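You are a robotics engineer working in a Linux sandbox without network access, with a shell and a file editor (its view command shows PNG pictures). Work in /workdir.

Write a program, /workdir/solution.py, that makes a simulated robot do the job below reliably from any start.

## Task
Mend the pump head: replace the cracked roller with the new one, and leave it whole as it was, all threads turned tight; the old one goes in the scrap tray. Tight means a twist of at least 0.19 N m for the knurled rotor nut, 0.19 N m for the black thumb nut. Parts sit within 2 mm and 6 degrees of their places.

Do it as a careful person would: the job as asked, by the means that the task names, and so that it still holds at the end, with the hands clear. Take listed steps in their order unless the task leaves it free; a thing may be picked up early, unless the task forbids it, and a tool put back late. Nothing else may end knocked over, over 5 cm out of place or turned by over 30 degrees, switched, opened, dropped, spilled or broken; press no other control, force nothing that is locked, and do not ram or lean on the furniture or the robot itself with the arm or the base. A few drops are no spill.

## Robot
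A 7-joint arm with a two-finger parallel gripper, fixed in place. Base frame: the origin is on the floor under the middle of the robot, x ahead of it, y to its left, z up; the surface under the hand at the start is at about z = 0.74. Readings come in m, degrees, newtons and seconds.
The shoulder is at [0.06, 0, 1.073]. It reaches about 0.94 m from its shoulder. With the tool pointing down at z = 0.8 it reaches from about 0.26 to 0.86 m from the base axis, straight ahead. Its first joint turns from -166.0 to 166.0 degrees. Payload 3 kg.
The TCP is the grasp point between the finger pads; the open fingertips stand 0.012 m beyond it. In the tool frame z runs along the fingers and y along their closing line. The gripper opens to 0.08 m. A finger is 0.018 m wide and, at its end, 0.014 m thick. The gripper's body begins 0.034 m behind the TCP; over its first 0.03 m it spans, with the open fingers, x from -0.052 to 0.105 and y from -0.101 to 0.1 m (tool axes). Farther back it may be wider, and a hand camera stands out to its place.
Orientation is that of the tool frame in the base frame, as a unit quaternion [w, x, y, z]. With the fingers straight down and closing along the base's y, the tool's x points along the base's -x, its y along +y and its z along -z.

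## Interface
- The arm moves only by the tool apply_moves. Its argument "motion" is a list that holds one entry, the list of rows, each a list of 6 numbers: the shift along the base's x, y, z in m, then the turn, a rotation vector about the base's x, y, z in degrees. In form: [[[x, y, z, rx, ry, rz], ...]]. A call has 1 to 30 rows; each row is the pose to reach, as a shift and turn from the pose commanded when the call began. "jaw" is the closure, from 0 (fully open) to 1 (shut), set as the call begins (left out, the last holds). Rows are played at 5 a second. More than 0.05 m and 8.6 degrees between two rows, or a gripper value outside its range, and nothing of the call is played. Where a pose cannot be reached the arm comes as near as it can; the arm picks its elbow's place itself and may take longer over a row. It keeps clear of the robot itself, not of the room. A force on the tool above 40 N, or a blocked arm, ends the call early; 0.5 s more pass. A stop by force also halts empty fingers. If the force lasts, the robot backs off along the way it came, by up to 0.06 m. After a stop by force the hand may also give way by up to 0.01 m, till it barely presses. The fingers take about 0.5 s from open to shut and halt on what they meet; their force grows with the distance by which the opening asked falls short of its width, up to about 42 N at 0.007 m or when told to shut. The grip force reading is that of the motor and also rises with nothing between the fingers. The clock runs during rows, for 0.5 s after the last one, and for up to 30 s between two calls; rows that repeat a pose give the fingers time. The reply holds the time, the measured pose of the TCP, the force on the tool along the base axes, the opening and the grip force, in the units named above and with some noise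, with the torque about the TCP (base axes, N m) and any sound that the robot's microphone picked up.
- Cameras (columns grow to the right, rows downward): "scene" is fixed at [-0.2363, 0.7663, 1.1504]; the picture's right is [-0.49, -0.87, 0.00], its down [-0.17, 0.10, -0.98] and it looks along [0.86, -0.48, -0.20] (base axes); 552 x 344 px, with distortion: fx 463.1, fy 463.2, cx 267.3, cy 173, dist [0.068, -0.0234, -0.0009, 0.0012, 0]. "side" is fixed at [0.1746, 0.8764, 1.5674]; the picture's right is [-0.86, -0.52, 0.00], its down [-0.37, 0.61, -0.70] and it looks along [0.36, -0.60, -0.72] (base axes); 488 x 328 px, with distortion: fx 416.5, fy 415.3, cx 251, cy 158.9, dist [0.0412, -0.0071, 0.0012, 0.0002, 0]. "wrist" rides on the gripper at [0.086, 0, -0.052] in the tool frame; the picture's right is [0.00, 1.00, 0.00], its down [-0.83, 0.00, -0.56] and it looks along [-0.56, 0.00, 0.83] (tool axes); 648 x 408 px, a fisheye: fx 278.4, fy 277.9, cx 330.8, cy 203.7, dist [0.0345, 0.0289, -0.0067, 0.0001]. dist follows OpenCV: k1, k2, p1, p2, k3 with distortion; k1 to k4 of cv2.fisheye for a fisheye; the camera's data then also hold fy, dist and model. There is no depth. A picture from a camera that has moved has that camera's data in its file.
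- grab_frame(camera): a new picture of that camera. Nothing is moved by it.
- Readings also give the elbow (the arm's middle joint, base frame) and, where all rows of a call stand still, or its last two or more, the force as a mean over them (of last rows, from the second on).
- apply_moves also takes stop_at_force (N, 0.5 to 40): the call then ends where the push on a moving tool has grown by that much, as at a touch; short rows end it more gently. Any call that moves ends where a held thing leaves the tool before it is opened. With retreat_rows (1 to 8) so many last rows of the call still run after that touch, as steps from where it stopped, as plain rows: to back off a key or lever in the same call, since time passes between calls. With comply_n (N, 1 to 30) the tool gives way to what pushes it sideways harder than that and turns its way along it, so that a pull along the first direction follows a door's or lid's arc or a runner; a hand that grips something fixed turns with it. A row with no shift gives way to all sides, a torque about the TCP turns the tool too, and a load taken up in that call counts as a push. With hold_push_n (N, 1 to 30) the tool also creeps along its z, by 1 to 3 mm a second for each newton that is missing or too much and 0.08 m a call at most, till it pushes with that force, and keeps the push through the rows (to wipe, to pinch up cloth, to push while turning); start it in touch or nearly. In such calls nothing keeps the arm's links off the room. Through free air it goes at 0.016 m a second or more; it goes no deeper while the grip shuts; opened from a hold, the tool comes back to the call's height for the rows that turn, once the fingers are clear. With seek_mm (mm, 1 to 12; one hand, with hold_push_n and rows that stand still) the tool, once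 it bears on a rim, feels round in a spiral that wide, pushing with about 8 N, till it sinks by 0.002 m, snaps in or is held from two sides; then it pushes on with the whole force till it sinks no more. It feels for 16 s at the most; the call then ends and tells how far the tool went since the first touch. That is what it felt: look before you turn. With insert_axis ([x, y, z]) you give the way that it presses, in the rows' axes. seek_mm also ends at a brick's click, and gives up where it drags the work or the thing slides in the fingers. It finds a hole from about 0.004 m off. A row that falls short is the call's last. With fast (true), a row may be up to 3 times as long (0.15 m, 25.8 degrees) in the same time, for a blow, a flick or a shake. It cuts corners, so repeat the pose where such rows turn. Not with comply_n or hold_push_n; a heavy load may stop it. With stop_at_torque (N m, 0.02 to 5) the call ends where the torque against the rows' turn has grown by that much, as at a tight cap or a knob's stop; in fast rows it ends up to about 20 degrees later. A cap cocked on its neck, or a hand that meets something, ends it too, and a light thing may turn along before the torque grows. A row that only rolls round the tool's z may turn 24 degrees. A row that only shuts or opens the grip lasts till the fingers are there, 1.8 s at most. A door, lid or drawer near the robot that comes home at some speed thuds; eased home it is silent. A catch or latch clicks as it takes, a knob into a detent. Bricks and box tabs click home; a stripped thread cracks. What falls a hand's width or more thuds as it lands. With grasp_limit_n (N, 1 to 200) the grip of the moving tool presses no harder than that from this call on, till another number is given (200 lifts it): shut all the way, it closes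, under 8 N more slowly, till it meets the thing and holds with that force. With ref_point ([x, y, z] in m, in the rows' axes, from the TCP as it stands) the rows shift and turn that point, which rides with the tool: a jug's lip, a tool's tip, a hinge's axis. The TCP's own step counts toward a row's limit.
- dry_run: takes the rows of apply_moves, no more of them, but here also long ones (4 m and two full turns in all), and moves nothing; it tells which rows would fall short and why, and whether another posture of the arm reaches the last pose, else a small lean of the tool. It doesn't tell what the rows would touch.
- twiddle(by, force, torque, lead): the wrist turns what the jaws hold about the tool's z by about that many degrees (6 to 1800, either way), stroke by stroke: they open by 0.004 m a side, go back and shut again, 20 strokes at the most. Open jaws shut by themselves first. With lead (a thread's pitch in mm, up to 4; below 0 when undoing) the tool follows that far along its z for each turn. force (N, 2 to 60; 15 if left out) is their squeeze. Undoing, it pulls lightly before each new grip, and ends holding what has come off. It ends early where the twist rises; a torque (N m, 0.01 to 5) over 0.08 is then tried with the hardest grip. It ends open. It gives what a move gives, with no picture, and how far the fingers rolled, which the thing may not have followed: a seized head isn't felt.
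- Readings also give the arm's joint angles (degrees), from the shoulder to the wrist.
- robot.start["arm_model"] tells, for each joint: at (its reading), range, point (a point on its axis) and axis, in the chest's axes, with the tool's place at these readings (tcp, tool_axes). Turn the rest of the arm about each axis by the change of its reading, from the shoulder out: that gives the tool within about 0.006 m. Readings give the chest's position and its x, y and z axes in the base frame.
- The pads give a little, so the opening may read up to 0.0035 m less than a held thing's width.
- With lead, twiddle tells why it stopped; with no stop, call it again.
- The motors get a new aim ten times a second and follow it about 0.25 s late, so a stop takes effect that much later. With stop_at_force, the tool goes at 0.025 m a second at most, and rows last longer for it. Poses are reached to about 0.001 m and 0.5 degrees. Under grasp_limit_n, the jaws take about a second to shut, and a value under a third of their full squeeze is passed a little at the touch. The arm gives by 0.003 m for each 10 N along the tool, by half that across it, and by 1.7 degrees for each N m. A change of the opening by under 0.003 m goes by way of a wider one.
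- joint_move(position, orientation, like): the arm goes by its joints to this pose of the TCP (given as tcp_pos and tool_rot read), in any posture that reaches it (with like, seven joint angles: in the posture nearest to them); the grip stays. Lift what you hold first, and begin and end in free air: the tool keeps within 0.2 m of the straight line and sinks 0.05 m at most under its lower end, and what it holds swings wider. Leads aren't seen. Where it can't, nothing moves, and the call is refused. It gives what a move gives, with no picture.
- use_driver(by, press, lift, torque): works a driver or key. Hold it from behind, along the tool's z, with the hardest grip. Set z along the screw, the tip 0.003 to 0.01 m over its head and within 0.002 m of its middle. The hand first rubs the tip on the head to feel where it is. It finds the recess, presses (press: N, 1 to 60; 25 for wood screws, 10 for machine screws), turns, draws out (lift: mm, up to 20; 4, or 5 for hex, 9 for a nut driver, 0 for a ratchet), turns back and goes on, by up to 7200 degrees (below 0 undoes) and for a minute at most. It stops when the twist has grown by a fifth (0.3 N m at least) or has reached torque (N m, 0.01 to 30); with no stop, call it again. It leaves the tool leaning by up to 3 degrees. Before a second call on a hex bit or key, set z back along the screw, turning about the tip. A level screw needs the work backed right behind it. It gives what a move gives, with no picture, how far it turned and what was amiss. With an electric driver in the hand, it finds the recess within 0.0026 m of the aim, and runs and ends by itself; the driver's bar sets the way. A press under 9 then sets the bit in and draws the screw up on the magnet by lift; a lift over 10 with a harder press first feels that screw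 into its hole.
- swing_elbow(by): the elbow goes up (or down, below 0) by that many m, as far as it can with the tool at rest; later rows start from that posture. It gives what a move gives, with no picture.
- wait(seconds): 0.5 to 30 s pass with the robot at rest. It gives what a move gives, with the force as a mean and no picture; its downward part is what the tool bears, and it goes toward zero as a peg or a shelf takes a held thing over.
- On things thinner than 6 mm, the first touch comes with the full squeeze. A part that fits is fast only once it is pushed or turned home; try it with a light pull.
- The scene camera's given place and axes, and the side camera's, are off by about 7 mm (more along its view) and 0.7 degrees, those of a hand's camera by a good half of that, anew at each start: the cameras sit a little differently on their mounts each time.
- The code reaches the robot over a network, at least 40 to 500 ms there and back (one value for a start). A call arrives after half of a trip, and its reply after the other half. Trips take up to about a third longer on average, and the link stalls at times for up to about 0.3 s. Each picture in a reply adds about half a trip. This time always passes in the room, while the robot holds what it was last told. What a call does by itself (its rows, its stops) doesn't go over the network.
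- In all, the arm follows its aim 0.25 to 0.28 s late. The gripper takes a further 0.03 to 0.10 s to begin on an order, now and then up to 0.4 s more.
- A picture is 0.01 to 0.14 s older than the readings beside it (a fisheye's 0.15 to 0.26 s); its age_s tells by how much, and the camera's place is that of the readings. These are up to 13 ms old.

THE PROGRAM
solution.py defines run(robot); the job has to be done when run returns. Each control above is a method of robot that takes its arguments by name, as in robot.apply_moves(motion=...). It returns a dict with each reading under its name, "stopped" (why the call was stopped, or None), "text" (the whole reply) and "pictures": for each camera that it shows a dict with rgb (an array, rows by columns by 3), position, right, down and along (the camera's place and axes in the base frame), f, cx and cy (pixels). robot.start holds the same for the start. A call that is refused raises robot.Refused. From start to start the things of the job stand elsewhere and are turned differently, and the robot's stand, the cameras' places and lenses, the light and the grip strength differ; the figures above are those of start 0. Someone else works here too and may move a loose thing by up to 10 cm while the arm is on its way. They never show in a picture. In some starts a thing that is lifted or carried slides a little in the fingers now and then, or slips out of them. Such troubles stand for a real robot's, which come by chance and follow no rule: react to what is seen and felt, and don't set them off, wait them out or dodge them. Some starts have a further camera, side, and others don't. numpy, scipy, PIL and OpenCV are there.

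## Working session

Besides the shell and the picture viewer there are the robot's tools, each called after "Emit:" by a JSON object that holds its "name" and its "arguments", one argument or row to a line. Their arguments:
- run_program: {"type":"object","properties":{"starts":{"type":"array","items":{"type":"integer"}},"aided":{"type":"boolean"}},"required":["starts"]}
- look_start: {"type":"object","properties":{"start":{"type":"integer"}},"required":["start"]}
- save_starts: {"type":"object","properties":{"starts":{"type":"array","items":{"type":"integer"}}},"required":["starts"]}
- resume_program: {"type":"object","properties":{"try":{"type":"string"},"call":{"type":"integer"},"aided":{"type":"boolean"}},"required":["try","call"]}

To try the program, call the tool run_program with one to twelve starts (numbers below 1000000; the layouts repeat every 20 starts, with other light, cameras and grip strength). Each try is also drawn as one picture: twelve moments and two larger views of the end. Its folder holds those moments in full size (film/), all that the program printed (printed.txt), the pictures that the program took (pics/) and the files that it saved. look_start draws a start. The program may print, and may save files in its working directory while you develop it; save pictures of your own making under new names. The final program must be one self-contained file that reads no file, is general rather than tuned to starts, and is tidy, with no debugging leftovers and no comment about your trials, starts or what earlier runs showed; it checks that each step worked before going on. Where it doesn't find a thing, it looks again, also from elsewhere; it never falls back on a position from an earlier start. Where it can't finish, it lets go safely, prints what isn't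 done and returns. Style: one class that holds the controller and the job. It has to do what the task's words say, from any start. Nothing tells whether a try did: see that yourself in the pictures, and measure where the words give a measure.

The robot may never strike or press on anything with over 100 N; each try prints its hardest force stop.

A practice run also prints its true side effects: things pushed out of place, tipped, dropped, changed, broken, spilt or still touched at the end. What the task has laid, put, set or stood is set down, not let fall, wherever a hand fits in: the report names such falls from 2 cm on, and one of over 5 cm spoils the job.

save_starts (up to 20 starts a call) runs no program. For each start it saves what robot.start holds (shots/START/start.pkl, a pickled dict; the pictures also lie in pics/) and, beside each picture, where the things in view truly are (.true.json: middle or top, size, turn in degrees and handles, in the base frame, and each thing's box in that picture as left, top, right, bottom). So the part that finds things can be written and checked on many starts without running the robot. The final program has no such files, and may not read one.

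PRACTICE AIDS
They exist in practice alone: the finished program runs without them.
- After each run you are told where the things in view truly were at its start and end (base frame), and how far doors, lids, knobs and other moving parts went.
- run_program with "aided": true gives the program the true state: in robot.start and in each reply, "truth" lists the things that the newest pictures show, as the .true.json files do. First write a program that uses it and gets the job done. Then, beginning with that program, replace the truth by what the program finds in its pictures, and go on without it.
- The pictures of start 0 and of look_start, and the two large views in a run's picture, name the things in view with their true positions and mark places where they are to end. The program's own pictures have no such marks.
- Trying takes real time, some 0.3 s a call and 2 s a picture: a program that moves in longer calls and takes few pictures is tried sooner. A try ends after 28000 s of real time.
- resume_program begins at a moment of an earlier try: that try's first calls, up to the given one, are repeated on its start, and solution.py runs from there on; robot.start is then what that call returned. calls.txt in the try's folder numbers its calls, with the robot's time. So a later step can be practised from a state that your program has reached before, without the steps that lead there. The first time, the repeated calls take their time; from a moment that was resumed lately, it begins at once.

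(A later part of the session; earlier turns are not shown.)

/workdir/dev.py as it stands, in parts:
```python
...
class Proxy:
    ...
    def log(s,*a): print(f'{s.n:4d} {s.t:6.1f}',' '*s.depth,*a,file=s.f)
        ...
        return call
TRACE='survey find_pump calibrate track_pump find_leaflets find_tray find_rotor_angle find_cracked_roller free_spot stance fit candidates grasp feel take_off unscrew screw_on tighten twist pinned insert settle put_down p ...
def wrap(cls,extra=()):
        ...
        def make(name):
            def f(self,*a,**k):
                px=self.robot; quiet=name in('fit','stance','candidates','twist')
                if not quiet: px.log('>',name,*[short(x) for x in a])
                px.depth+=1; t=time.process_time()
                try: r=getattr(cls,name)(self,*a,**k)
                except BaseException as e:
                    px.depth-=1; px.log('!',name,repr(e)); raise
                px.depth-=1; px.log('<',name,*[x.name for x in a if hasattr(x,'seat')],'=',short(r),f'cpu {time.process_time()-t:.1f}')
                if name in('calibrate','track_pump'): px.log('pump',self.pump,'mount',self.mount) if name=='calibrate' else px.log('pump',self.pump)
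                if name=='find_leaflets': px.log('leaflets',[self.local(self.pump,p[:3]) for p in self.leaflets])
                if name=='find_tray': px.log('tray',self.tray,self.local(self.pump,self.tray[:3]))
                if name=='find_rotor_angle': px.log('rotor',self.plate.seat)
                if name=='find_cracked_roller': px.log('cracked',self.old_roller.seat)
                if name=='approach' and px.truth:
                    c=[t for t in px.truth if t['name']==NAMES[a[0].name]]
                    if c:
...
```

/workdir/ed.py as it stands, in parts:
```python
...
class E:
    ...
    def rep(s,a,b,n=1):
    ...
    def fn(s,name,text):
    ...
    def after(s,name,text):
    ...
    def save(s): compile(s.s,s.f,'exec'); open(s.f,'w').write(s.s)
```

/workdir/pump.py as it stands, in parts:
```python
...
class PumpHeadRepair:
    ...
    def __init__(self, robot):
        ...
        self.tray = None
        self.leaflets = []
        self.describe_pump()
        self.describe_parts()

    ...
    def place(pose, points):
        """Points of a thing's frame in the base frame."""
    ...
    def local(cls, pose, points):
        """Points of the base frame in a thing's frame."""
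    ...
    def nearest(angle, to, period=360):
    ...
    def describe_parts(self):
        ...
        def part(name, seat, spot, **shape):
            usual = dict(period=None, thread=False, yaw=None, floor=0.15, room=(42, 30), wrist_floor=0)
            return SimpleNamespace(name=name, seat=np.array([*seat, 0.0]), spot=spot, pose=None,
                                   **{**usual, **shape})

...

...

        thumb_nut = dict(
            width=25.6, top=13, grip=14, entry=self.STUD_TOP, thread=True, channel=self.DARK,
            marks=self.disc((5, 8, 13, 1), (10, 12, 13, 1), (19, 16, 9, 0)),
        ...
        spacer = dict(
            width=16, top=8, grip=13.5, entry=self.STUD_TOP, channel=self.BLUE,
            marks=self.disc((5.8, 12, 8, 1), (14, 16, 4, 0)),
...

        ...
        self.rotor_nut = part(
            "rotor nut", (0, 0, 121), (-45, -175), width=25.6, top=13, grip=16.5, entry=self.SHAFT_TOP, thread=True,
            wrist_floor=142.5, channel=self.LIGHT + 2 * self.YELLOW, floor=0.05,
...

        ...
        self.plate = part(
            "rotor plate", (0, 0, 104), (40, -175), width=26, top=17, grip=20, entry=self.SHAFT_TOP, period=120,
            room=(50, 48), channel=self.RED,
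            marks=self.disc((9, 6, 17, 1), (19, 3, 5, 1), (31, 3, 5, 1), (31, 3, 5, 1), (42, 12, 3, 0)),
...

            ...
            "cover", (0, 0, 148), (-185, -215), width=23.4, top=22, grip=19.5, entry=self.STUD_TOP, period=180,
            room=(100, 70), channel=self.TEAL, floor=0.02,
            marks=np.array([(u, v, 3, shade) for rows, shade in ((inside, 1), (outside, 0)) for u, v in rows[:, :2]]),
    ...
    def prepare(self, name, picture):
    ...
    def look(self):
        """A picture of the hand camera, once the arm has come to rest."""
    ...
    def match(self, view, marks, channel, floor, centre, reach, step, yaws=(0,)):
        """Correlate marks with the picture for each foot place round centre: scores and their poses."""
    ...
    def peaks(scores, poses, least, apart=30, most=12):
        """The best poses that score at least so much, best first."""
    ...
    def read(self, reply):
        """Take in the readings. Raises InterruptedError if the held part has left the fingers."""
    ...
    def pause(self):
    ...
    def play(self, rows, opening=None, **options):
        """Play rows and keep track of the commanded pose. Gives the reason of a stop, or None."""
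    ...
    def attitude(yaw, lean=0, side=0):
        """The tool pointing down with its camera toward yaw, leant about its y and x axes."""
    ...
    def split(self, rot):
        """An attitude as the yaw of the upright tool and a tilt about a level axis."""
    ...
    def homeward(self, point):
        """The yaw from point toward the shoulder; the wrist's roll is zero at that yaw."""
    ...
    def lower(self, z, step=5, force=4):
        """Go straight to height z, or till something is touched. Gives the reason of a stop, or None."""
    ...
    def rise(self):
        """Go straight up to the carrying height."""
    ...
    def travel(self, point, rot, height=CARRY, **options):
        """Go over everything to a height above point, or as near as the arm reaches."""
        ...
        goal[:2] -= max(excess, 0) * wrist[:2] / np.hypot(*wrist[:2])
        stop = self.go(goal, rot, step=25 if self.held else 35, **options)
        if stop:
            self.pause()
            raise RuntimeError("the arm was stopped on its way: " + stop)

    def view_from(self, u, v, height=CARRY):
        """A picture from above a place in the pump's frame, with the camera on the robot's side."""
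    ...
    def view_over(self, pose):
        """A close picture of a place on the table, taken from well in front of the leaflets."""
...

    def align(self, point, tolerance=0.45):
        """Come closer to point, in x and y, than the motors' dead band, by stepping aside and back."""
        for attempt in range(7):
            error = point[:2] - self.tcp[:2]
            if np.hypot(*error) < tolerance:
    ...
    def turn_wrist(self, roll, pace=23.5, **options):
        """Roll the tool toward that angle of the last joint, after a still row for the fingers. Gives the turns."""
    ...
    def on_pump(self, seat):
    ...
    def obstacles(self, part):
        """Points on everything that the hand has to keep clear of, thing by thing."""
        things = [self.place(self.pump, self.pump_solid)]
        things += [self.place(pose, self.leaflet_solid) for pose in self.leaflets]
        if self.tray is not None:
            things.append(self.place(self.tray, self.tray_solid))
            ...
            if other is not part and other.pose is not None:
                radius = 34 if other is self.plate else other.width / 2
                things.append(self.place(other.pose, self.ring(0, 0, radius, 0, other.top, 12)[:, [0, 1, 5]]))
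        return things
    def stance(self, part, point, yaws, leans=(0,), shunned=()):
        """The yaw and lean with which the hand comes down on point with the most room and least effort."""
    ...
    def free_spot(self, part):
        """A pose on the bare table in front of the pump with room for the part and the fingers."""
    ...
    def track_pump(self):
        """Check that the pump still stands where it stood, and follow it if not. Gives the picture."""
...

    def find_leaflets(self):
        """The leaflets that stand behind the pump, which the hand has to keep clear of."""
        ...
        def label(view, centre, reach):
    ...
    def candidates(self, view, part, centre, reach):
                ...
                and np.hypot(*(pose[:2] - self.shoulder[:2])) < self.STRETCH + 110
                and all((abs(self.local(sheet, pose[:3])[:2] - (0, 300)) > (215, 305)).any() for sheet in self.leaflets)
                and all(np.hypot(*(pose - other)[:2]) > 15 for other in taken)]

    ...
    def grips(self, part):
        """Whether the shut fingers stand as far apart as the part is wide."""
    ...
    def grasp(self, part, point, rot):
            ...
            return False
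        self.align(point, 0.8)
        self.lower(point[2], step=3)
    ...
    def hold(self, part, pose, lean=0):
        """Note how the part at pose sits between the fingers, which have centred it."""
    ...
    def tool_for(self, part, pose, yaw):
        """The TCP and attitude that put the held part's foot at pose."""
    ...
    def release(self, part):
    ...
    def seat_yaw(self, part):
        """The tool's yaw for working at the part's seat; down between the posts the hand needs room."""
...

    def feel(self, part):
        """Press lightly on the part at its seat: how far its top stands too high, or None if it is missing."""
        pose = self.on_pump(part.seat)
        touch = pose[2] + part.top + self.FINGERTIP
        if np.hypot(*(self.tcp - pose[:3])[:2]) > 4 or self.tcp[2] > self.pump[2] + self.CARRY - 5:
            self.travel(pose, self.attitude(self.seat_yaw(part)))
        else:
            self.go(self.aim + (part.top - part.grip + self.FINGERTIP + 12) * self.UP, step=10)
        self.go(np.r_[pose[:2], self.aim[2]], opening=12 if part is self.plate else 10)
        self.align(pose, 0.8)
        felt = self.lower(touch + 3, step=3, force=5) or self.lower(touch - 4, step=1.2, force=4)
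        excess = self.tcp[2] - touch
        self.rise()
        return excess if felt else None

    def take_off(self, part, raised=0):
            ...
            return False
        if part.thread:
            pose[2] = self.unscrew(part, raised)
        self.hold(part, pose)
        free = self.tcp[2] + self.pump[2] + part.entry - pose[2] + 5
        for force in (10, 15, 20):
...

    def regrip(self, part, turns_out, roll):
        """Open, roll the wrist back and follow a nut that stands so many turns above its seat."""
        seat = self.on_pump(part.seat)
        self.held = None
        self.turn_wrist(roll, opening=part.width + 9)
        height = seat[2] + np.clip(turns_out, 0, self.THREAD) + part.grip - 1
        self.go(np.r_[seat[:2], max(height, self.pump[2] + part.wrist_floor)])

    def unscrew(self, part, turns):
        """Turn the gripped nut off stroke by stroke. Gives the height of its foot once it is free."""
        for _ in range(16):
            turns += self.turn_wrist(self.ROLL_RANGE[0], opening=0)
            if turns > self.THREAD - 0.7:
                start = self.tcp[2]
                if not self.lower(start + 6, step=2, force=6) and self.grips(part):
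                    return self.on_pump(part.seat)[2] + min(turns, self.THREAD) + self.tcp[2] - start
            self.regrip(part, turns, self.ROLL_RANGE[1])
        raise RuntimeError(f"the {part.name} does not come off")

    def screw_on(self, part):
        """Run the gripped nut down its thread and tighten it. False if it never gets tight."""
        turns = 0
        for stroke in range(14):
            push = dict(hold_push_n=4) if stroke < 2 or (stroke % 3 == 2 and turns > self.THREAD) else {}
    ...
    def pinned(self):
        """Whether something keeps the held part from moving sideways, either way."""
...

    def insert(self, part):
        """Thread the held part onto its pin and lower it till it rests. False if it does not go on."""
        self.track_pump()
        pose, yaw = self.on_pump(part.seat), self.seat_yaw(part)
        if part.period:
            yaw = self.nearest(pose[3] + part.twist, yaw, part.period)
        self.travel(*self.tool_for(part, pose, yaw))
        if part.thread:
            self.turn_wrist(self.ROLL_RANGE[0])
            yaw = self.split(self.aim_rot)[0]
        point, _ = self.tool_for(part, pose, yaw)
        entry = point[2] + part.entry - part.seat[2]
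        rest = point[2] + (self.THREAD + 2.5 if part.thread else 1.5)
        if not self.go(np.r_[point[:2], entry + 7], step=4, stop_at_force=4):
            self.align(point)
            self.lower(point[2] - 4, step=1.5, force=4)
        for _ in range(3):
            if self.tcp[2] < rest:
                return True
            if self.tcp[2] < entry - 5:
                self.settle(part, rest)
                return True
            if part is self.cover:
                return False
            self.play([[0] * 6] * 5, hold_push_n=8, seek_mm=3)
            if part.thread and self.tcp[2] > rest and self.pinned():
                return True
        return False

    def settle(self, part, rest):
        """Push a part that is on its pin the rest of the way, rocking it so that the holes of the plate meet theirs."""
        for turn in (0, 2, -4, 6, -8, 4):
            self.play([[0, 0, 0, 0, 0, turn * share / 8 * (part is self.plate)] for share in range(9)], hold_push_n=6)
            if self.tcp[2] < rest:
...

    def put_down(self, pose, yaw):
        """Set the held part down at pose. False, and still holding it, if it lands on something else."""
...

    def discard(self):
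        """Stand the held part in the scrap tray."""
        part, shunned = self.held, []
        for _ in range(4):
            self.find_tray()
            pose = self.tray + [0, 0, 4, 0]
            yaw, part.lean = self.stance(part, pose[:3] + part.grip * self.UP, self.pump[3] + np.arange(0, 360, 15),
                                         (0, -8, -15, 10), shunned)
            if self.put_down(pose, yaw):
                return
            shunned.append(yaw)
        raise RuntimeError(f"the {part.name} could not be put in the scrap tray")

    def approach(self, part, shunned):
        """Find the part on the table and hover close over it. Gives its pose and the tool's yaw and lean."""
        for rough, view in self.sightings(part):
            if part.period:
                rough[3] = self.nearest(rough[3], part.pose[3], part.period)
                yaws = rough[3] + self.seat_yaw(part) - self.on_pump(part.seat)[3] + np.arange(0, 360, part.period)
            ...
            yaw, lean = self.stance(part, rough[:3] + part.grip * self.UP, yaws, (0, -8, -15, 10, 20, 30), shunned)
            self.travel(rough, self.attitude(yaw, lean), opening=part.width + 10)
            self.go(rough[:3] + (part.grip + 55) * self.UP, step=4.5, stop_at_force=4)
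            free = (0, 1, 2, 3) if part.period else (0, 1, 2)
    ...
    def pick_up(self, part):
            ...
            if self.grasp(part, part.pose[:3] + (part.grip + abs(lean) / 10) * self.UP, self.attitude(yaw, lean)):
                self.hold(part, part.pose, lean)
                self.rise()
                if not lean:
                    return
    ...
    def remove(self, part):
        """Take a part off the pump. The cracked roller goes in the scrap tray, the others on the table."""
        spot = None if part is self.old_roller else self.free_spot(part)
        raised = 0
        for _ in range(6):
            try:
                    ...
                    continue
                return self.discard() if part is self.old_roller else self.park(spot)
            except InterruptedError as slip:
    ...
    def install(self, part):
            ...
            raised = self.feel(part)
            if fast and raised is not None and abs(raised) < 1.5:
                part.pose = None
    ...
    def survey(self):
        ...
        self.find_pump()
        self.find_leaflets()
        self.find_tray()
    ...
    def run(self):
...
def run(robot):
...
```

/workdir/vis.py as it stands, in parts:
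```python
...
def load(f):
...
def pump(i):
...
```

View /workdir/runs/013_start37/film.png

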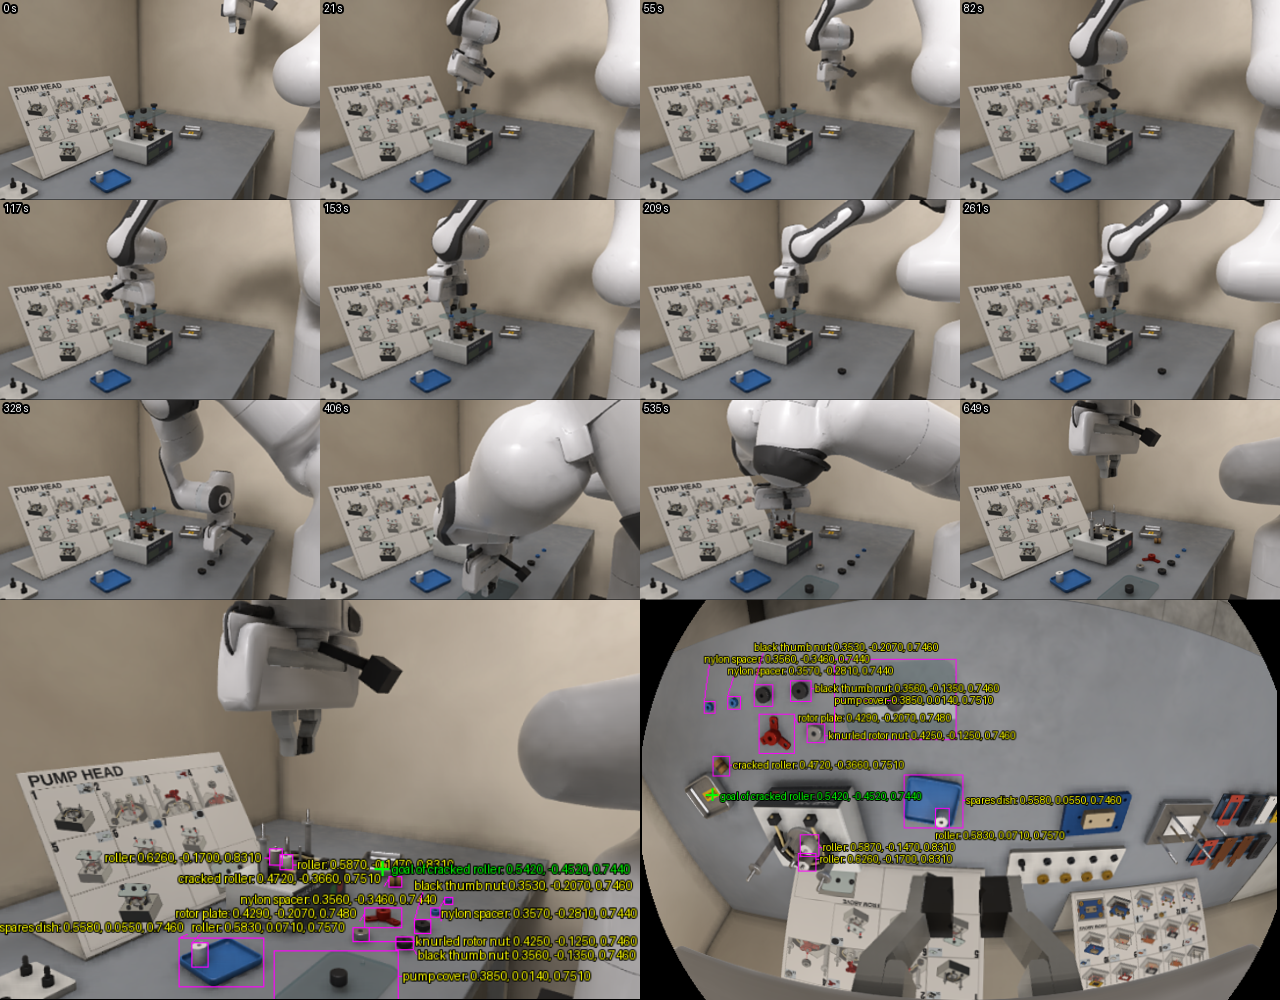

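```bash
cd /workdir; cat > ins.py <<'EOF'
import sys,re
for d in sys.argv[1:]:
    buf=None
    for l in open(d+'/log.txt'):
        if '> insert' in l: buf=[]; name=l.split('insert')[1].strip(); info=''
        elif buf is not None:
            m=re.search(r'\. apply (\d+) (\{.*?\})? ?\[(.*?)\] j7.*F=\[(.*?)\].*w=\S+ ?(.*)',l)
            if 'T inhand' in l: info=re.sub(r'\s+',' ',l.split('true')[1].strip())
            if m:
                p=[float(x) for x in m[3].split()]; o=m[2] or ''
                tag='S' if 'seek' in o else 'P' if 'hold' in o else 'T' if m[5].strip() else ''
                if p[2]<205: buf.append(f"{tag}({p[0]:.1f},{p[1]:.1f},{p[2]:.1f})")
            if '< insert' in l or '! insert' in l:
                if any(b[0] in 'SP' for b in buf) or 'True' not in l: print(d[-7:],name,info,'\n     ',' '.join(buf[-8:]),l.split('=')[-1].split()[0])
                buf=None
EOF
python3 ins.py runs/013_* runs/012_start7; for s in 29 34 39; do awk '/< find_tray/{f=1} /< survey/{exit} f' runs/013_start$s/log.txt | grep -E 'candidates|fit' | cut -c14-190; echo; done; grep -h 'leaflets \[' runs/013*/log.txt | cut -c14-
```

```text
start20 new roller [ 1. -0.2 28.3] believed [ 1.9 0. 27.8] tilt 0 twist 78.2 
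      (20.9,-12.9,145.7) T(21.0,-13.5,138.6) S(21.2,-12.6,107.1) True
start20 rotor plate [-5.1 3.9 20.1] believed [-1.1 -0. 19.7] tilt 0 twist -30.0 
      (-0.8,-0.6,159.4) T(-1.3,-0.3,141.7) P(-1.1,-0.1,141.7) P(-1.0,0.0,141.7) P(-1.0,0.2,141.7) P(-1.2,0.1,141.7) P(-0.8,0.2,141.7) P(-1.0,0.2,141.7) True
start20 rotor nut [-0.1 -0.1 16.1] believed [ 0.2 -0. 16.7] tilt 0 twist 83.0 
      (-0.1,-0.6,155.9) (0.3,0.2,155.1) T(-0.3,0.9,148.6) S(0.0,0.3,145.6) True
start20 cover [-0.1 -0.1 19.4] believed [ 0.1 -0. 19.5] tilt 0 twist -0.1 
      (0.7,0.9,198.5) (0.2,-1.2,197.3) (1.2,0.2,198.6) (-0.6,0.4,197.9) (-1.0,1.3,198.0) (0.6,0.6,198.1) (-0.6,0.4,197.8) T(-0.7,-0.6,190.1) False
start20 spacer [ 0.4 0. 12.3] believed [-0.8 0. 13.7] tilt 0 twist -90.0 
      (-69.4,-2.0,193.7) (-69.4,-0.3,193.4) (-69.1,-1.5,193.5) (-68.8,-1.4,194.3) (-69.8,-1.6,194.1) (-67.3,-0.3,194.9) T(-67.9,-1.3,185.1) S(-68.6,1.0,166.2) True
start22 spacer [ 0.8 0.1 12.6] believed [-0.2 0. 13.9] tilt 0 twist -88.2 
      (70.0,-0.4,193.5) (69.8,-0.1,192.8) (68.9,0.4,193.6) (69.8,0.1,193.7) (68.9,-0.6,193.4) T(68.6,-0.1,170.8) P(68.5,0.1,166.5) True
start22 spacer [ 2.5 -0. 14.3] believed [ 1.4 0. 14. ] tilt 0 twist -92.2 
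      (-68.6,1.5,193.6) T(-68.3,0.3,186.7) S(-68.4,1.6,167.9) True
start25 rotor plate [-2.6 3.7 19.8] believed [ 0.8 0. 20.2] tilt 0 twist -30.2 
      (-1.0,1.9,159.0) (0.3,0.1,159.7) (0.5,0.1,159.5) (1.0,-0.2,160.5) (1.3,0.6,159.7) (0.3,0.5,159.9) T(1.0,-0.1,141.2) P(1.4,0.2,124.5) True
start25 rotor nut [-0.5 -0.1 16.9] believed [ 0.2 0. 16.7] tilt 0 twist 147.6 
      (0.6,-1.3,156.9) (-0.8,0.1,157.2) (0.6,-0.1,156.6) (0.1,0.4,156.8) (0.4,1.3,156.6) (-0.2,-0.9,156.7) T(-1.1,-1.1,149.7) S(0.5,-0.2,146.4) True
start28 rotor plate [-2.4 3.5 19.2] believed [ 0.1 0. 20.2] tilt 0 twist -29.9 
      (-0.8,-0.3,160.1) (0.3,1.0,161.0) (0.3,1.1,160.3) (0.4,0.2,160.5) T(0.4,-1.4,152.4) S(0.1,0.6,124.2) True
start28 spacer [ 0.1 0.1 13.6] believed [-0.5 0. 14.1] tilt 0 twist -91.0 
      (-69.6,-1.1,193.4) (-68.4,-0.2,192.6) (-67.9,-1.3,192.7) (-69.4,0.5,193.9) (-69.6,-1.0,194.1) (-68.8,-0.3,193.2) T(-69.0,0.1,182.1) S(-69.1,1.5,166.6) True
start28 thumb nut [-0.7 0.1 13.6] believed [-0.3 -0. 14. ] tilt 0 twist 89.9 
      (68.5,0.2,193.3) T(68.7,1.0,185.3) S(68.5,0.1,181.0) True
start30 rotor plate [-3.7 -3.7 17.8] believed [ 0. 0. 19.2] tilt 0 twist -30.3 
      (-0.2,-0.0,159.6) T(0.2,0.3,140.3) P(0.1,0.1,140.2) P(0.1,0.1,140.2) P(-0.5,0.1,134.6) P(-0.7,0.6,128.9) P(-0.1,0.1,124.3) True
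start30 spacer [ 1.6 0.1 12.5] believed [ 0.3 -0. 13.4] tilt 0 twist -90.1 
      (-68.5,-0.3,193.1) (-69.2,0.9,193.2) (-68.6,0.9,193.6) (-68.6,-0.4,192.8) (-69.6,-0.3,192.7) (-68.3,0.4,192.4) T(-68.8,0.4,184.3) S(-68.9,0.1,165.7) True
start30 thumb nut [-0.2 -0.1 12.7] believed [-0.2 -0. 13.5] tilt 0 twist -173.1 
      (69.6,0.5,193.1) (69.3,0.3,192.7) T(68.8,0.2,184.6) S(68.8,0.4,180.1) True
start31 rotor plate [-1.7 3.3 18.5] believed [ 0.2 0. 19.5] tilt 0 twist -30.4 
      (0.8,-0.1,159.4) (-0.3,1.1,158.8) (-0.1,0.2,158.9) T(-0.3,0.5,150.9) S(1.5,0.9,123.6) True
start31 rotor nut [ 1.5 0.1 15.2] believed [ 0.6 -0. 16.6] tilt 0 twist -156.6 
      (0.5,-0.1,155.5) T(0.4,-0.2,148.0) S(1.1,-1.7,144.6) True
start31 thumb nut [ 0.8 0.2 12.4] believed [ 0.2 -0. 13.9] tilt 0 twist -160.3 
      (69.1,0.2,193.0) T(69.0,-0.0,184.6) S(69.8,-2.1,179.5) True
start34 cover [-0. -0. 18.9] believed [ 0.2 0. 19.5] tilt 0 twist -0.1 
      (-0.2,0.8,200.3) (-0.2,0.8,200.5) (0.6,0.8,200.3) (0.0,1.2,200.1) (-0.4,-0.2,200.3) (-0.3,-0.3,199.5) T(0.8,-0.4,180.0) P(0.6,0.2,167.5) True
start34 spacer [ 0.6 0.5 12.7] believed [ 0. -0. 14.3] tilt 0 twist -89.3 
      (-69.5,-0.4,194.8) (-68.8,-0.2,194.9) T(-68.7,0.0,183.6) S(-69.3,0.9,166.9) True
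start38 rotor plate [-2.7 3.3 17.9] believed [-0.3 0. 19.3] tilt 0 twist -30.1 
      (-0.5,-0.8,158.3) (0.2,0.1,159.3) (-0.3,0.1,158.4) T(0.2,-0.0,139.5) P(-0.1,0.1,124.2) True
start39 new roller [-0.7 0. 27. ] believed [ 0.2 -0. 27.7] tilt 0 twist 124.1 
      (22.2,-12.9,123.2) T(22.5,-13.0,108.1) P(22.5,-12.7,108.0) P(22.6,-12.5,108.0) P(22.6,-12.5,108.0) P(22.5,-12.7,108.0) P(22.6,-12.5,108.0) P(22.4,-12.7,108.0) True
start39 rotor plate [-3.5 3.8 18.8] believed [-0.3 -0. 19.9] tilt 0 twist -30.1 
      (-0.9,-0.1,159.3) (-0.0,0.3,159.4) (-0.0,0.2,159.0) T(0.2,-0.4,141.0) P(0.2,-0.1,124.4) True
_start7 new roller [ 0.1 -0.2 28.6] believed [ 0.1 0. 28.2] tilt 0 twist 50.4 
      (22.9,-13.3,146.4) (22.9,-13.2,146.7) (21.5,-12.5,146.5) (22.9,-13.0,146.6) (22.3,-12.8,146.1) T(22.7,-12.7,138.8) S(23.1,-13.5,106.9) True
_start7 rotor plate [-1. -5.3 20. ] believed [-0.1 -0. 21.4] tilt 0 twist -30.3 
      (-0.3,0.4,160.8) (-0.5,0.6,161.4) (0.7,0.7,161.6) (-0.8,0.4,161.4) (0.7,0.3,161.4) (0.4,-0.2,149.2) T(0.2,-0.1,127.6) P(0.4,-0.4,125.5) True
 < candidates new roller = ([184.3 727.3 739.4   0. ]) cpu 0.3
 < candidates new roller = () cpu 0.0
 < candidates new roller = ([481.3 677.8 739.4   0. ]) cpu 0.4
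 < candidates new roller = ([481.3 677.8 739.4   0. ]) cpu 0.0
 < fit = ([481.3 677.4 739.4   0. ], 0.95) cpu 0.0

 < candidates new roller = ([182.5 655.4 739.1   0. ]) cpu 0.3
 < candidates new roller = () cpu 0.0
 < candidates new roller = ([611.5 499.4 739.1   0. ], [332.5 794.9 739.1   0. ]) cpu 0.4
 < candidates new roller = ([610.  499.4 739.1   0. ]) cpu 0.0
 < fit = ([610.5 499.  739.1   0. ], 0.92) cpu 0.0

 < candidates new roller = ([642.6 433.3 739.2   0. ]) cpu 0.3
 < candidates new roller = () cpu 0.0
 < candidates new roller = ([861.6 166.3 739.2   0. ]) cpu 0.2
 < candidates new roller = ([860.1 166.3 739.2   0. ]) cpu 0.0
 < fit = ([860.5 166.5 739.2   0. ], 0.94) cpu 0.0

 leaflets []
 leaflets [array([-126.3,  206.4,    0. ]), array([-751.4,  227.7,    0. ])]
 leaflets [array([-19. , 172.5,   0. ]), array([405.4, 274. ,   0. ])]
 leaflets [array([-18.9, 223.3,   0. ]), array([-754.3,  230. ,    0. ])]
 leaflets [array([-86.8, 212.1,   0. ]), array([-751.4,  227.2,    0. ])]
 leaflets [array([-75.5, 183.9,   0. ]), array([-754.4,  229.2,    0. ])]
 leaflets [array([ 36. , 205.9,   0. ]), array([-467.9,  462.1,    0. ])]
 leaflets [array([-21.6, 208.8,   0. ]), array([-751.3,  228.4,    0. ])]
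 leaflets [array([ -4.9, 181.4,   0. ]), array([-414.9,   81.8,    0. ])]
 leaflets [array([-116.1,  121.7,    0. ])]
 leaflets [array([-59.9, 201.8,   0. ])]
 leaflets [array([ 56.1, 181.5,   0. ]), array([-463.4,  462.5,    0. ])]
```

```bash
cd /workdir; cp pump.py old/pump_v1.py; python3 - <<'EOF'
from ed import E
e=E()
e.rep('width=25.6, top=13, grip=14, entry','width=25.6, top=13, grip=16, entry')
e.rep('width=16, top=8, grip=13.5','width=16, top=8, grip=15')
e.rep('"rotor nut", (0, 0, 121), (-45, -175), width=25.6, top=13, grip=16.5','"rotor nut", (0, 0, 121.5), (-45, -175), width=25.6, top=13, grip=18')
e.rep('"rotor plate", (0, 0, 104)','"rotor plate", (0, 0, 104.5)')
e.rep('''usual = dict(period=None, thread=False, yaw=None, floor=0.15, room=(42, 30), wrist_floor=0)''',
      '''usual = dict(period=None, thread=False, floor=0.15, room=(42, 30), radius=14, wrist_floor=0)''')
e.rep('''spot=spot, pose=None,
''','''spot=spot, pose=None, home=None, yaw=None,
''')
e.rep('room=(50, 48), channel','room=(50, 48), radius=34, channel')
e.rep('room=(100, 70), channel','room=(100, 70), radius=95, channel')
e.rep('        self.leaflets = []\n','        self.leaflet = None\n')
e.fn('go','''
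    def go(self, path, rot=None, step=35, **options):
        """Move straight to a point, or along several, turning the way that keeps the wrist within its range."""
        path = np.vstack([self.aim, path])
        lengths = np.r_[0, np.cumsum(np.linalg.norm(np.diff(path, axis=0), axis=1) + 1e-9)]
        yaw, tilt = self.split(self.aim_rot)
        yaw, turn = self.nearest(yaw, self.homeward(path[0]) - self.roll), 0
        if rot is not None:
            home = self.nearest(self.homeward(path[-1]), self.homeward(path[0]))
            goal_yaw, self.tilt = self.split(rot)
            turn = self.nearest(goal_yaw, home - np.mean(self.ROLL_RANGE)) - yaw
        tip = self.tilt - tilt
        count = int(max(lengths[-1] / step, np.hypot(turn, np.linalg.norm(tip)) / 8)) + 1
        shares = np.r_[np.arange(1, count + 1) / count, 1]
        for batch in np.array_split(shares, len(shares) // (21 if abs(turn) > 160 else 30) + 1):
            rows = []
            for share in batch:
                point = [np.interp(share * lengths[-1], lengths, axis) for axis in path.T]
                goal = Rotation.from_rotvec(tilt + share * tip, degrees=True) * self.attitude(yaw + share * turn)
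                rows.append(np.r_[point - self.aim, (goal * self.aim_rot.inv()).as_rotvec(degrees=True)])
            stop = self.play(rows, **options)
            if stop:
                return stop
        return None
''')
e.rep('''        stop = self.go(goal, rot, step=25 if self.held else 35, **options)
        if stop:
            self.pause()
            raise RuntimeError("the arm was stopped on its way: " + stop)
''','''        self.expect_free(self.go(goal, rot, step=25 if self.held else 35, **options))
''')
e.after('travel','''
    def carry(self, point, rot):
        """Bring the held part over point, no higher than it and the hand need to pass over everything."""
        part = self.held
        things = np.vstack(self.obstacles(part))
        path = np.linspace(self.aim, point, 60)
        apart = np.linalg.norm(path[:, None, :2] - things[:, :2], axis=-1)
        hang = max(-self.rot.apply(part.offset)[2], self.FINGERTIP) + 12
        needs = [things[:, 2] + over - 2 * np.maximum(apart - radius, 0)
                 for over, radius in ((hang, part.radius + 18), (-22, 125))]
        path[:, 2] = np.maximum(np.max(needs, axis=(0, 2)), self.pump[2] + hang + 35)
        if path[0, 2] > self.aim[2] + 3:
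            self.expect_free(self.go(path[0], step=15))
        self.expect_free(self.go(path[1:], rot, step=22))

    def expect_free(self, stop):
        if stop:
            self.pause()
            raise RuntimeError("the arm was stopped on its way: " + stop)
''')
e.rep('''        things += [self.place(pose, self.leaflet_solid) for pose in self.leaflets]
''','''        if self.leaflet is not None:
            things.append(self.place(self.leaflet, self.leaflet_solid))
''')
e.rep('''                radius = 34 if other is self.plate else other.width / 2
''','''                radius = other.radius if other is self.plate else other.width / 2
''')
e.fn('find_leaflets','''
    def find_leaflet(self):
        """The leaflet that stands behind the pump, which the hand has to keep clear of."""
        scores, poses = self.match(self.view_from(-40, 80, self.HIGH), self.leaflet_marks, self.LIGHT, 0.05,
                                   self.place(self.pump, [0, 200, 0]), 300, 3, self.pump[3] + np.arange(-35, 36, 2))
        u, v, _ = self.local(self.pump, poses[..., :3]).T
        self.leaflet = next(iter(self.peaks(scores * ((v > 80) & (abs(u) < 280)).T, poses, 0.5)), None)
''')
e.rep('self.find_leaflets()','self.find_leaflet()')
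e.rep('''                and all((abs(self.local(sheet, pose[:3])[:2] - (0, 300)) > (215, 305)).any() for sheet in self.leaflets)
''','''                and (self.leaflet is None or (abs(self.local(self.leaflet, pose[:3])[:2] - (0, 300)) > (215, 305)).any())
''')
e.fn('find_tray','''
    def labels(self, view, centre, reach):
        """Poses round centre at which the picture shows the scrap tray's label."""
        return self.peaks(*self.match(view, self.label_marks, self.YELLOW, 0.15, centre, reach, 3,
                                      range(0, 180, 10)), 0.78)

    def find_tray(self):
        """Find the scrap tray by its label and confirm it from straight above."""
        def guesses():
            if self.tray is not None:
                yield self.tray
            for u, v in self.WIDE_VIEWS[2:] + self.WIDE_VIEWS[:2]:
                yield from self.labels(self.view_from(u, v, self.HIGH), self.pump, 480)

        for guess in guesses():
            found = self.labels(self.view_over(guess), guess, 130)
            if found:
                self.tray = found[0]
                return
        raise RuntimeError("the scrap tray was not found")
''')
e.rep('''    def align(self, point, tolerance=0.45):''','''    def align(self, point, tolerance=0.8, attempts=3):''')
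e.rep('''        for attempt in range(7):
            error''','''        for attempt in range(attempts):
            error''')
e.rep('self.align(point, 0.8)','self.align(point)')
e.rep('self.align(pose, 0.8)','self.align(pose)')
e.fn('feel','''
    def feel(self, part):
        """Press lightly on the part at its seat: how far its top stands too high, or None if it is missing."""
        self.track_pump()
        pose = self.on_pump(part.seat)
        touch = pose[2] + part.top + self.FINGERTIP
        self.travel(pose, self.attitude(self.seat_yaw(part)), opening=12 if part is self.plate else 10)
        clear = self.pump[2] + part.entry + part.top + self.FINGERTIP + 5
        self.go(np.r_[pose[:2], clear], step=10)
        self.align(pose)
        felt = self.lower(touch + 3, step=3, force=5) or self.lower(touch - 4, step=1.2, force=4)
        excess = self.tcp[2] - touch
        self.rise()
        return excess if felt else None
''')
e.fn('regrip','''
    def regrip(self, part, turns_out, roll):
        """Open, follow a nut that stands so many turns above its seat and roll the wrist back."""
        seat = self.on_pump(part.seat)
        height = seat[2] + np.clip(turns_out, 0, self.THREAD) + part.grip - 1
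        self.held = None
        self.go(np.r_[seat[:2], max(height, self.pump[2] + part.wrist_floor)], opening=part.width + 9)
        self.turn_wrist(roll)
''')
e.fn('unscrew','''
    def unscrew(self, part, turns):
        """Turn the gripped nut off stroke by stroke. Gives the height of its foot once it is free, else None."""
        for _ in range(14):
            turns += self.turn_wrist(self.ROLL_RANGE[0], opening=0)
            if not self.grips(part):
                return None
            if turns > self.THREAD - 0.7:
                start = self.tcp[2]
                self.lower(start + 6, step=2, force=7)
                if self.tcp[2] > start + 2 and self.grips(part):
                    return self.on_pump(part.seat)[2] + min(turns, self.THREAD) + self.tcp[2] - start
            self.regrip(part, turns, self.ROLL_RANGE[1])
        return None
''')
e.rep('''        if part.thread:
            pose[2] = self.unscrew(part, raised)
        self.hold(part, pose)
''','''        foot = self.unscrew(part, raised) if part.thread else pose[2]
        if foot is None:
            self.release(part)
            return False
        pose[2] = foot
        self.hold(part, pose)
''')
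e.fn('insert','''
    def insert(self, part):
        """Thread the held part onto its pin and lower it till it rests. False if it does not go on."""
        pose, yaw = self.on_pump(part.seat), self.seat_yaw(part)
        if part.thread:
            yaw = self.homeward(pose) + 175
        elif part.period:
            yaw = self.nearest(pose[3] + part.twist, yaw, part.period)
        point, rot = self.tool_for(part, pose, yaw)
        entry = point[2] + part.entry - part.seat[2]
        rest = point[2] + 3 + self.THREAD * part.thread
        self.carry(point, rot)
        # The cover would tilt and jam if it felt for its two studs, so it is aimed anew instead.
        for shift in (0, 0.5, -0.5, 0) if part is self.cover else (0,):
            aim = point + rot.apply([shift, 0, 0])
            if not self.go(np.r_[aim[:2], entry + 3], step=3, stop_at_force=4):
                self.align(aim, 0.5, 7 if part is self.cover else 2)
                self.lower(point[2] - 4, step=1.5, force=4)
            if self.tcp[2] < entry - 4:
                break
        for attempt in range(4):
            on_pin = self.tcp[2] < entry - 5
            if self.tcp[2] < rest or not on_pin and part is self.cover:
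                break
            if on_pin and (attempt % 2 == 0 or part is self.cover):
                rocking = np.array([0, 1, 2, 3, 1, -1, -3, -2, -1, 0]) * (part is self.plate and attempt > 0)
                self.play([[0, 0, 0, 0, 0, turn] for turn in rocking], hold_push_n=6)
            else:
                self.play([[0] * 6] * 5, hold_push_n=8, seek_mm=3)
                if part.thread and self.tcp[2] > rest and self.pinned():
                    return True
        return self.tcp[2] < max(rest, entry - 5)
''')
e.fn('settle','')
e.fn('put_down','''
    def put_down(self, point):
        """Lower the held part till it touches, and let go if the TCP is then about at point."""
        touched = self.go(point + 9 * self.UP, step=4, stop_at_force=4) or self.lower(point[2] - 9, step=1.5, force=3)
        landed = touched and self.tcp[2] < point[2] + 10
        if landed:
            self.release(self.held)
        return landed
''')
e.fn('park','''
    def park(self):
        """Set the held part down on the bare table."""
        part, yaw = self.held, self.pump[3] - 90
        for _ in range(4):
            pose = np.r_[part.home[:3], yaw - part.twist]
            point, rot = self.tool_for(part, pose, yaw)
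            self.carry(point, rot)
            if self.put_down(point):
                part.pose = pose
                return
            part.spot = (part.spot[0] + 70, part.spot[1])
            part.home = self.free_spot(part)
        raise RuntimeError(f"the {part.name} could not be set down")
''')
e.fn('discard','''
    def discard(self):
        """Stand the held part in the scrap tray."""
        part, shunned = self.held, []
        for _ in range(5):
            pose = self.tray + [0, 0, 4, 0]
            yaw, part.lean = self.stance(part, pose[:3] + part.grip * self.UP, self.pump[3] + np.arange(0, 360, 15),
                                         (0, -8, -15, 10), shunned)
            point, rot = self.tool_for(part, pose, yaw)
            self.carry(point, rot)
            if self.labels(self.look(), self.tray, 12):
                if self.put_down(point):
                    part.pose = pose
                    return
                shunned.append(yaw)
            self.find_tray()
        raise RuntimeError(f"the {part.name} could not be put in the scrap tray")
''')
e.rep('''                self.hold(part, part.pose, lean)
                self.rise()
                if not lean:''','''                self.hold(part, part.pose, lean)
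                if not lean:''')
e.rep('''            self.travel(rough, self.attitude(yaw, lean), opening=part.width + 10)
''','''            if lean or part.home is None:
                part.home = self.free_spot(part)
            self.travel(rough, self.attitude(yaw, lean), opening=part.width + 10)
''')
e.rep('''        spot = None if part is self.old_roller else self.free_spot(part)
        raised = 0
''','''        if part is not self.old_roller:
            part.home = self.free_spot(part)
        raised = 0
''')
e.rep('else self.park(spot)','else self.park()')
e.rep('abs(raised) < 1.5:','-1.5 < raised < 1.9:')
e.save()
s=open('dev.py').read()
s=s.replace("find_leaflets find_tray","find_leaflet labels find_tray").replace("""name=='find_leaflets': px.log('leaflets',[self.local(self.pump,p[:3]) for p in self.leaflets])""","""name=='find_leaflet': px.log('leaflet',self.leaflet,None if self.leaflet is None else self.local(self.pump,self.leaflet[:3]))""").replace("'candidates','twist')","'candidates','labels')").replace(" settle put_down"," carry put_down")
open('dev.py','w').write(s)
EOF
cat > off.py <<'EOF'
"""Offline harness: a job object with the calibration of a logged run, and its pictures."""
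import re,glob,json,pickle,cv2,importlib,numpy as np,pump
np.set_printoptions(precision=1,suppress=True,linewidth=200)
def num(s): return np.array([float(x) for x in re.findall(r'-?\d+\.?\d*',s)])
def job(run):
    st=pickle.load(open('/workdir/shots/%d/start.pkl'%(int(run.split('start')[1])%20),'rb'))
    class R: start=st; Refused=Exception
    j=pump.PumpHeadRepair(R); j.log=open(f'/workdir/runs/{run}/log.txt').read().split('\n'); j.files=sorted(glob.glob(f'/workdir/runs/{run}/pics/*wrist.png'),key=lambda f:int(f.split('/')[-1].split('_')[0]))
    v=num([l for l in j.log if ' mount ' in l][0].split('pump')[1]); j.pump=v[:4]; j.mount=v[4:]; return j
def view(j,n,gap=None):
    f=j.files[n]; d=json.load(open(f[:-4]+'.json')); d['rgb']=cv2.imread(f)[:,:,::-1].copy()
    i=[k for k,l in enumerate(j.log) if l.endswith(f'. picture {n}')][0]
    j.gap=gap or float(re.search(r'w=(\S+)',[l for l in j.log[:i] if ' w=' in l][-1])[1]); return j.prepare('wrist',d)
EOF
python3 - <<'EOF'
from off import *
for r in sorted(glob.glob('runs/013_*')):
    j=job(r[5:]); v=view(j,9)
    sc,po=j.match(v,j.leaflet_marks,j.LIGHT,0.05,j.place(j.pump,[0,200,0]),300,3,j.pump[3]+np.arange(-35,36,2))
    u,vv,_=j.local(j.pump,po[...,:3]).T; sc=sc*((vv>80)&(abs(u)<280)).T
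    k=np.unravel_index(sc.argmax(),sc.shape); print(r,round(sc.max(),2),j.local(j.pump,po[k][:3]),round(po[k][3]-j.pump[3]))
EOF
```

```text
runs/013_start20 0.54 [134.  418.3   0. ] 3
runs/013_start22 0.81 [-125.1  206.6    0. ] 3
runs/013_start25 0.75 [-17.  170.3   0. ] -15
runs/013_start28 0.72 [-16.9 225.5   0. ] -1
runs/013_start29 0.77 [-84.8 212.9   0. ] 3
runs/013_start30 0.8 [-72.1 183.    0. ] -7
runs/013_start31 0.78 [ 42. 206.   0.] -1
runs/013_start34 0.81 [-23.3 206.4   0. ] -3
runs/013_start36 0.76 [ -2.1 180.9   0. ] -11
runs/013_start37 0.73 [-120.3  122.4    0. ] -3
runs/013_start38 0.77 [-60.  200.1   0. ] 3
runs/013_start39 0.76 [ 60.  181.9   0. ] -11
```

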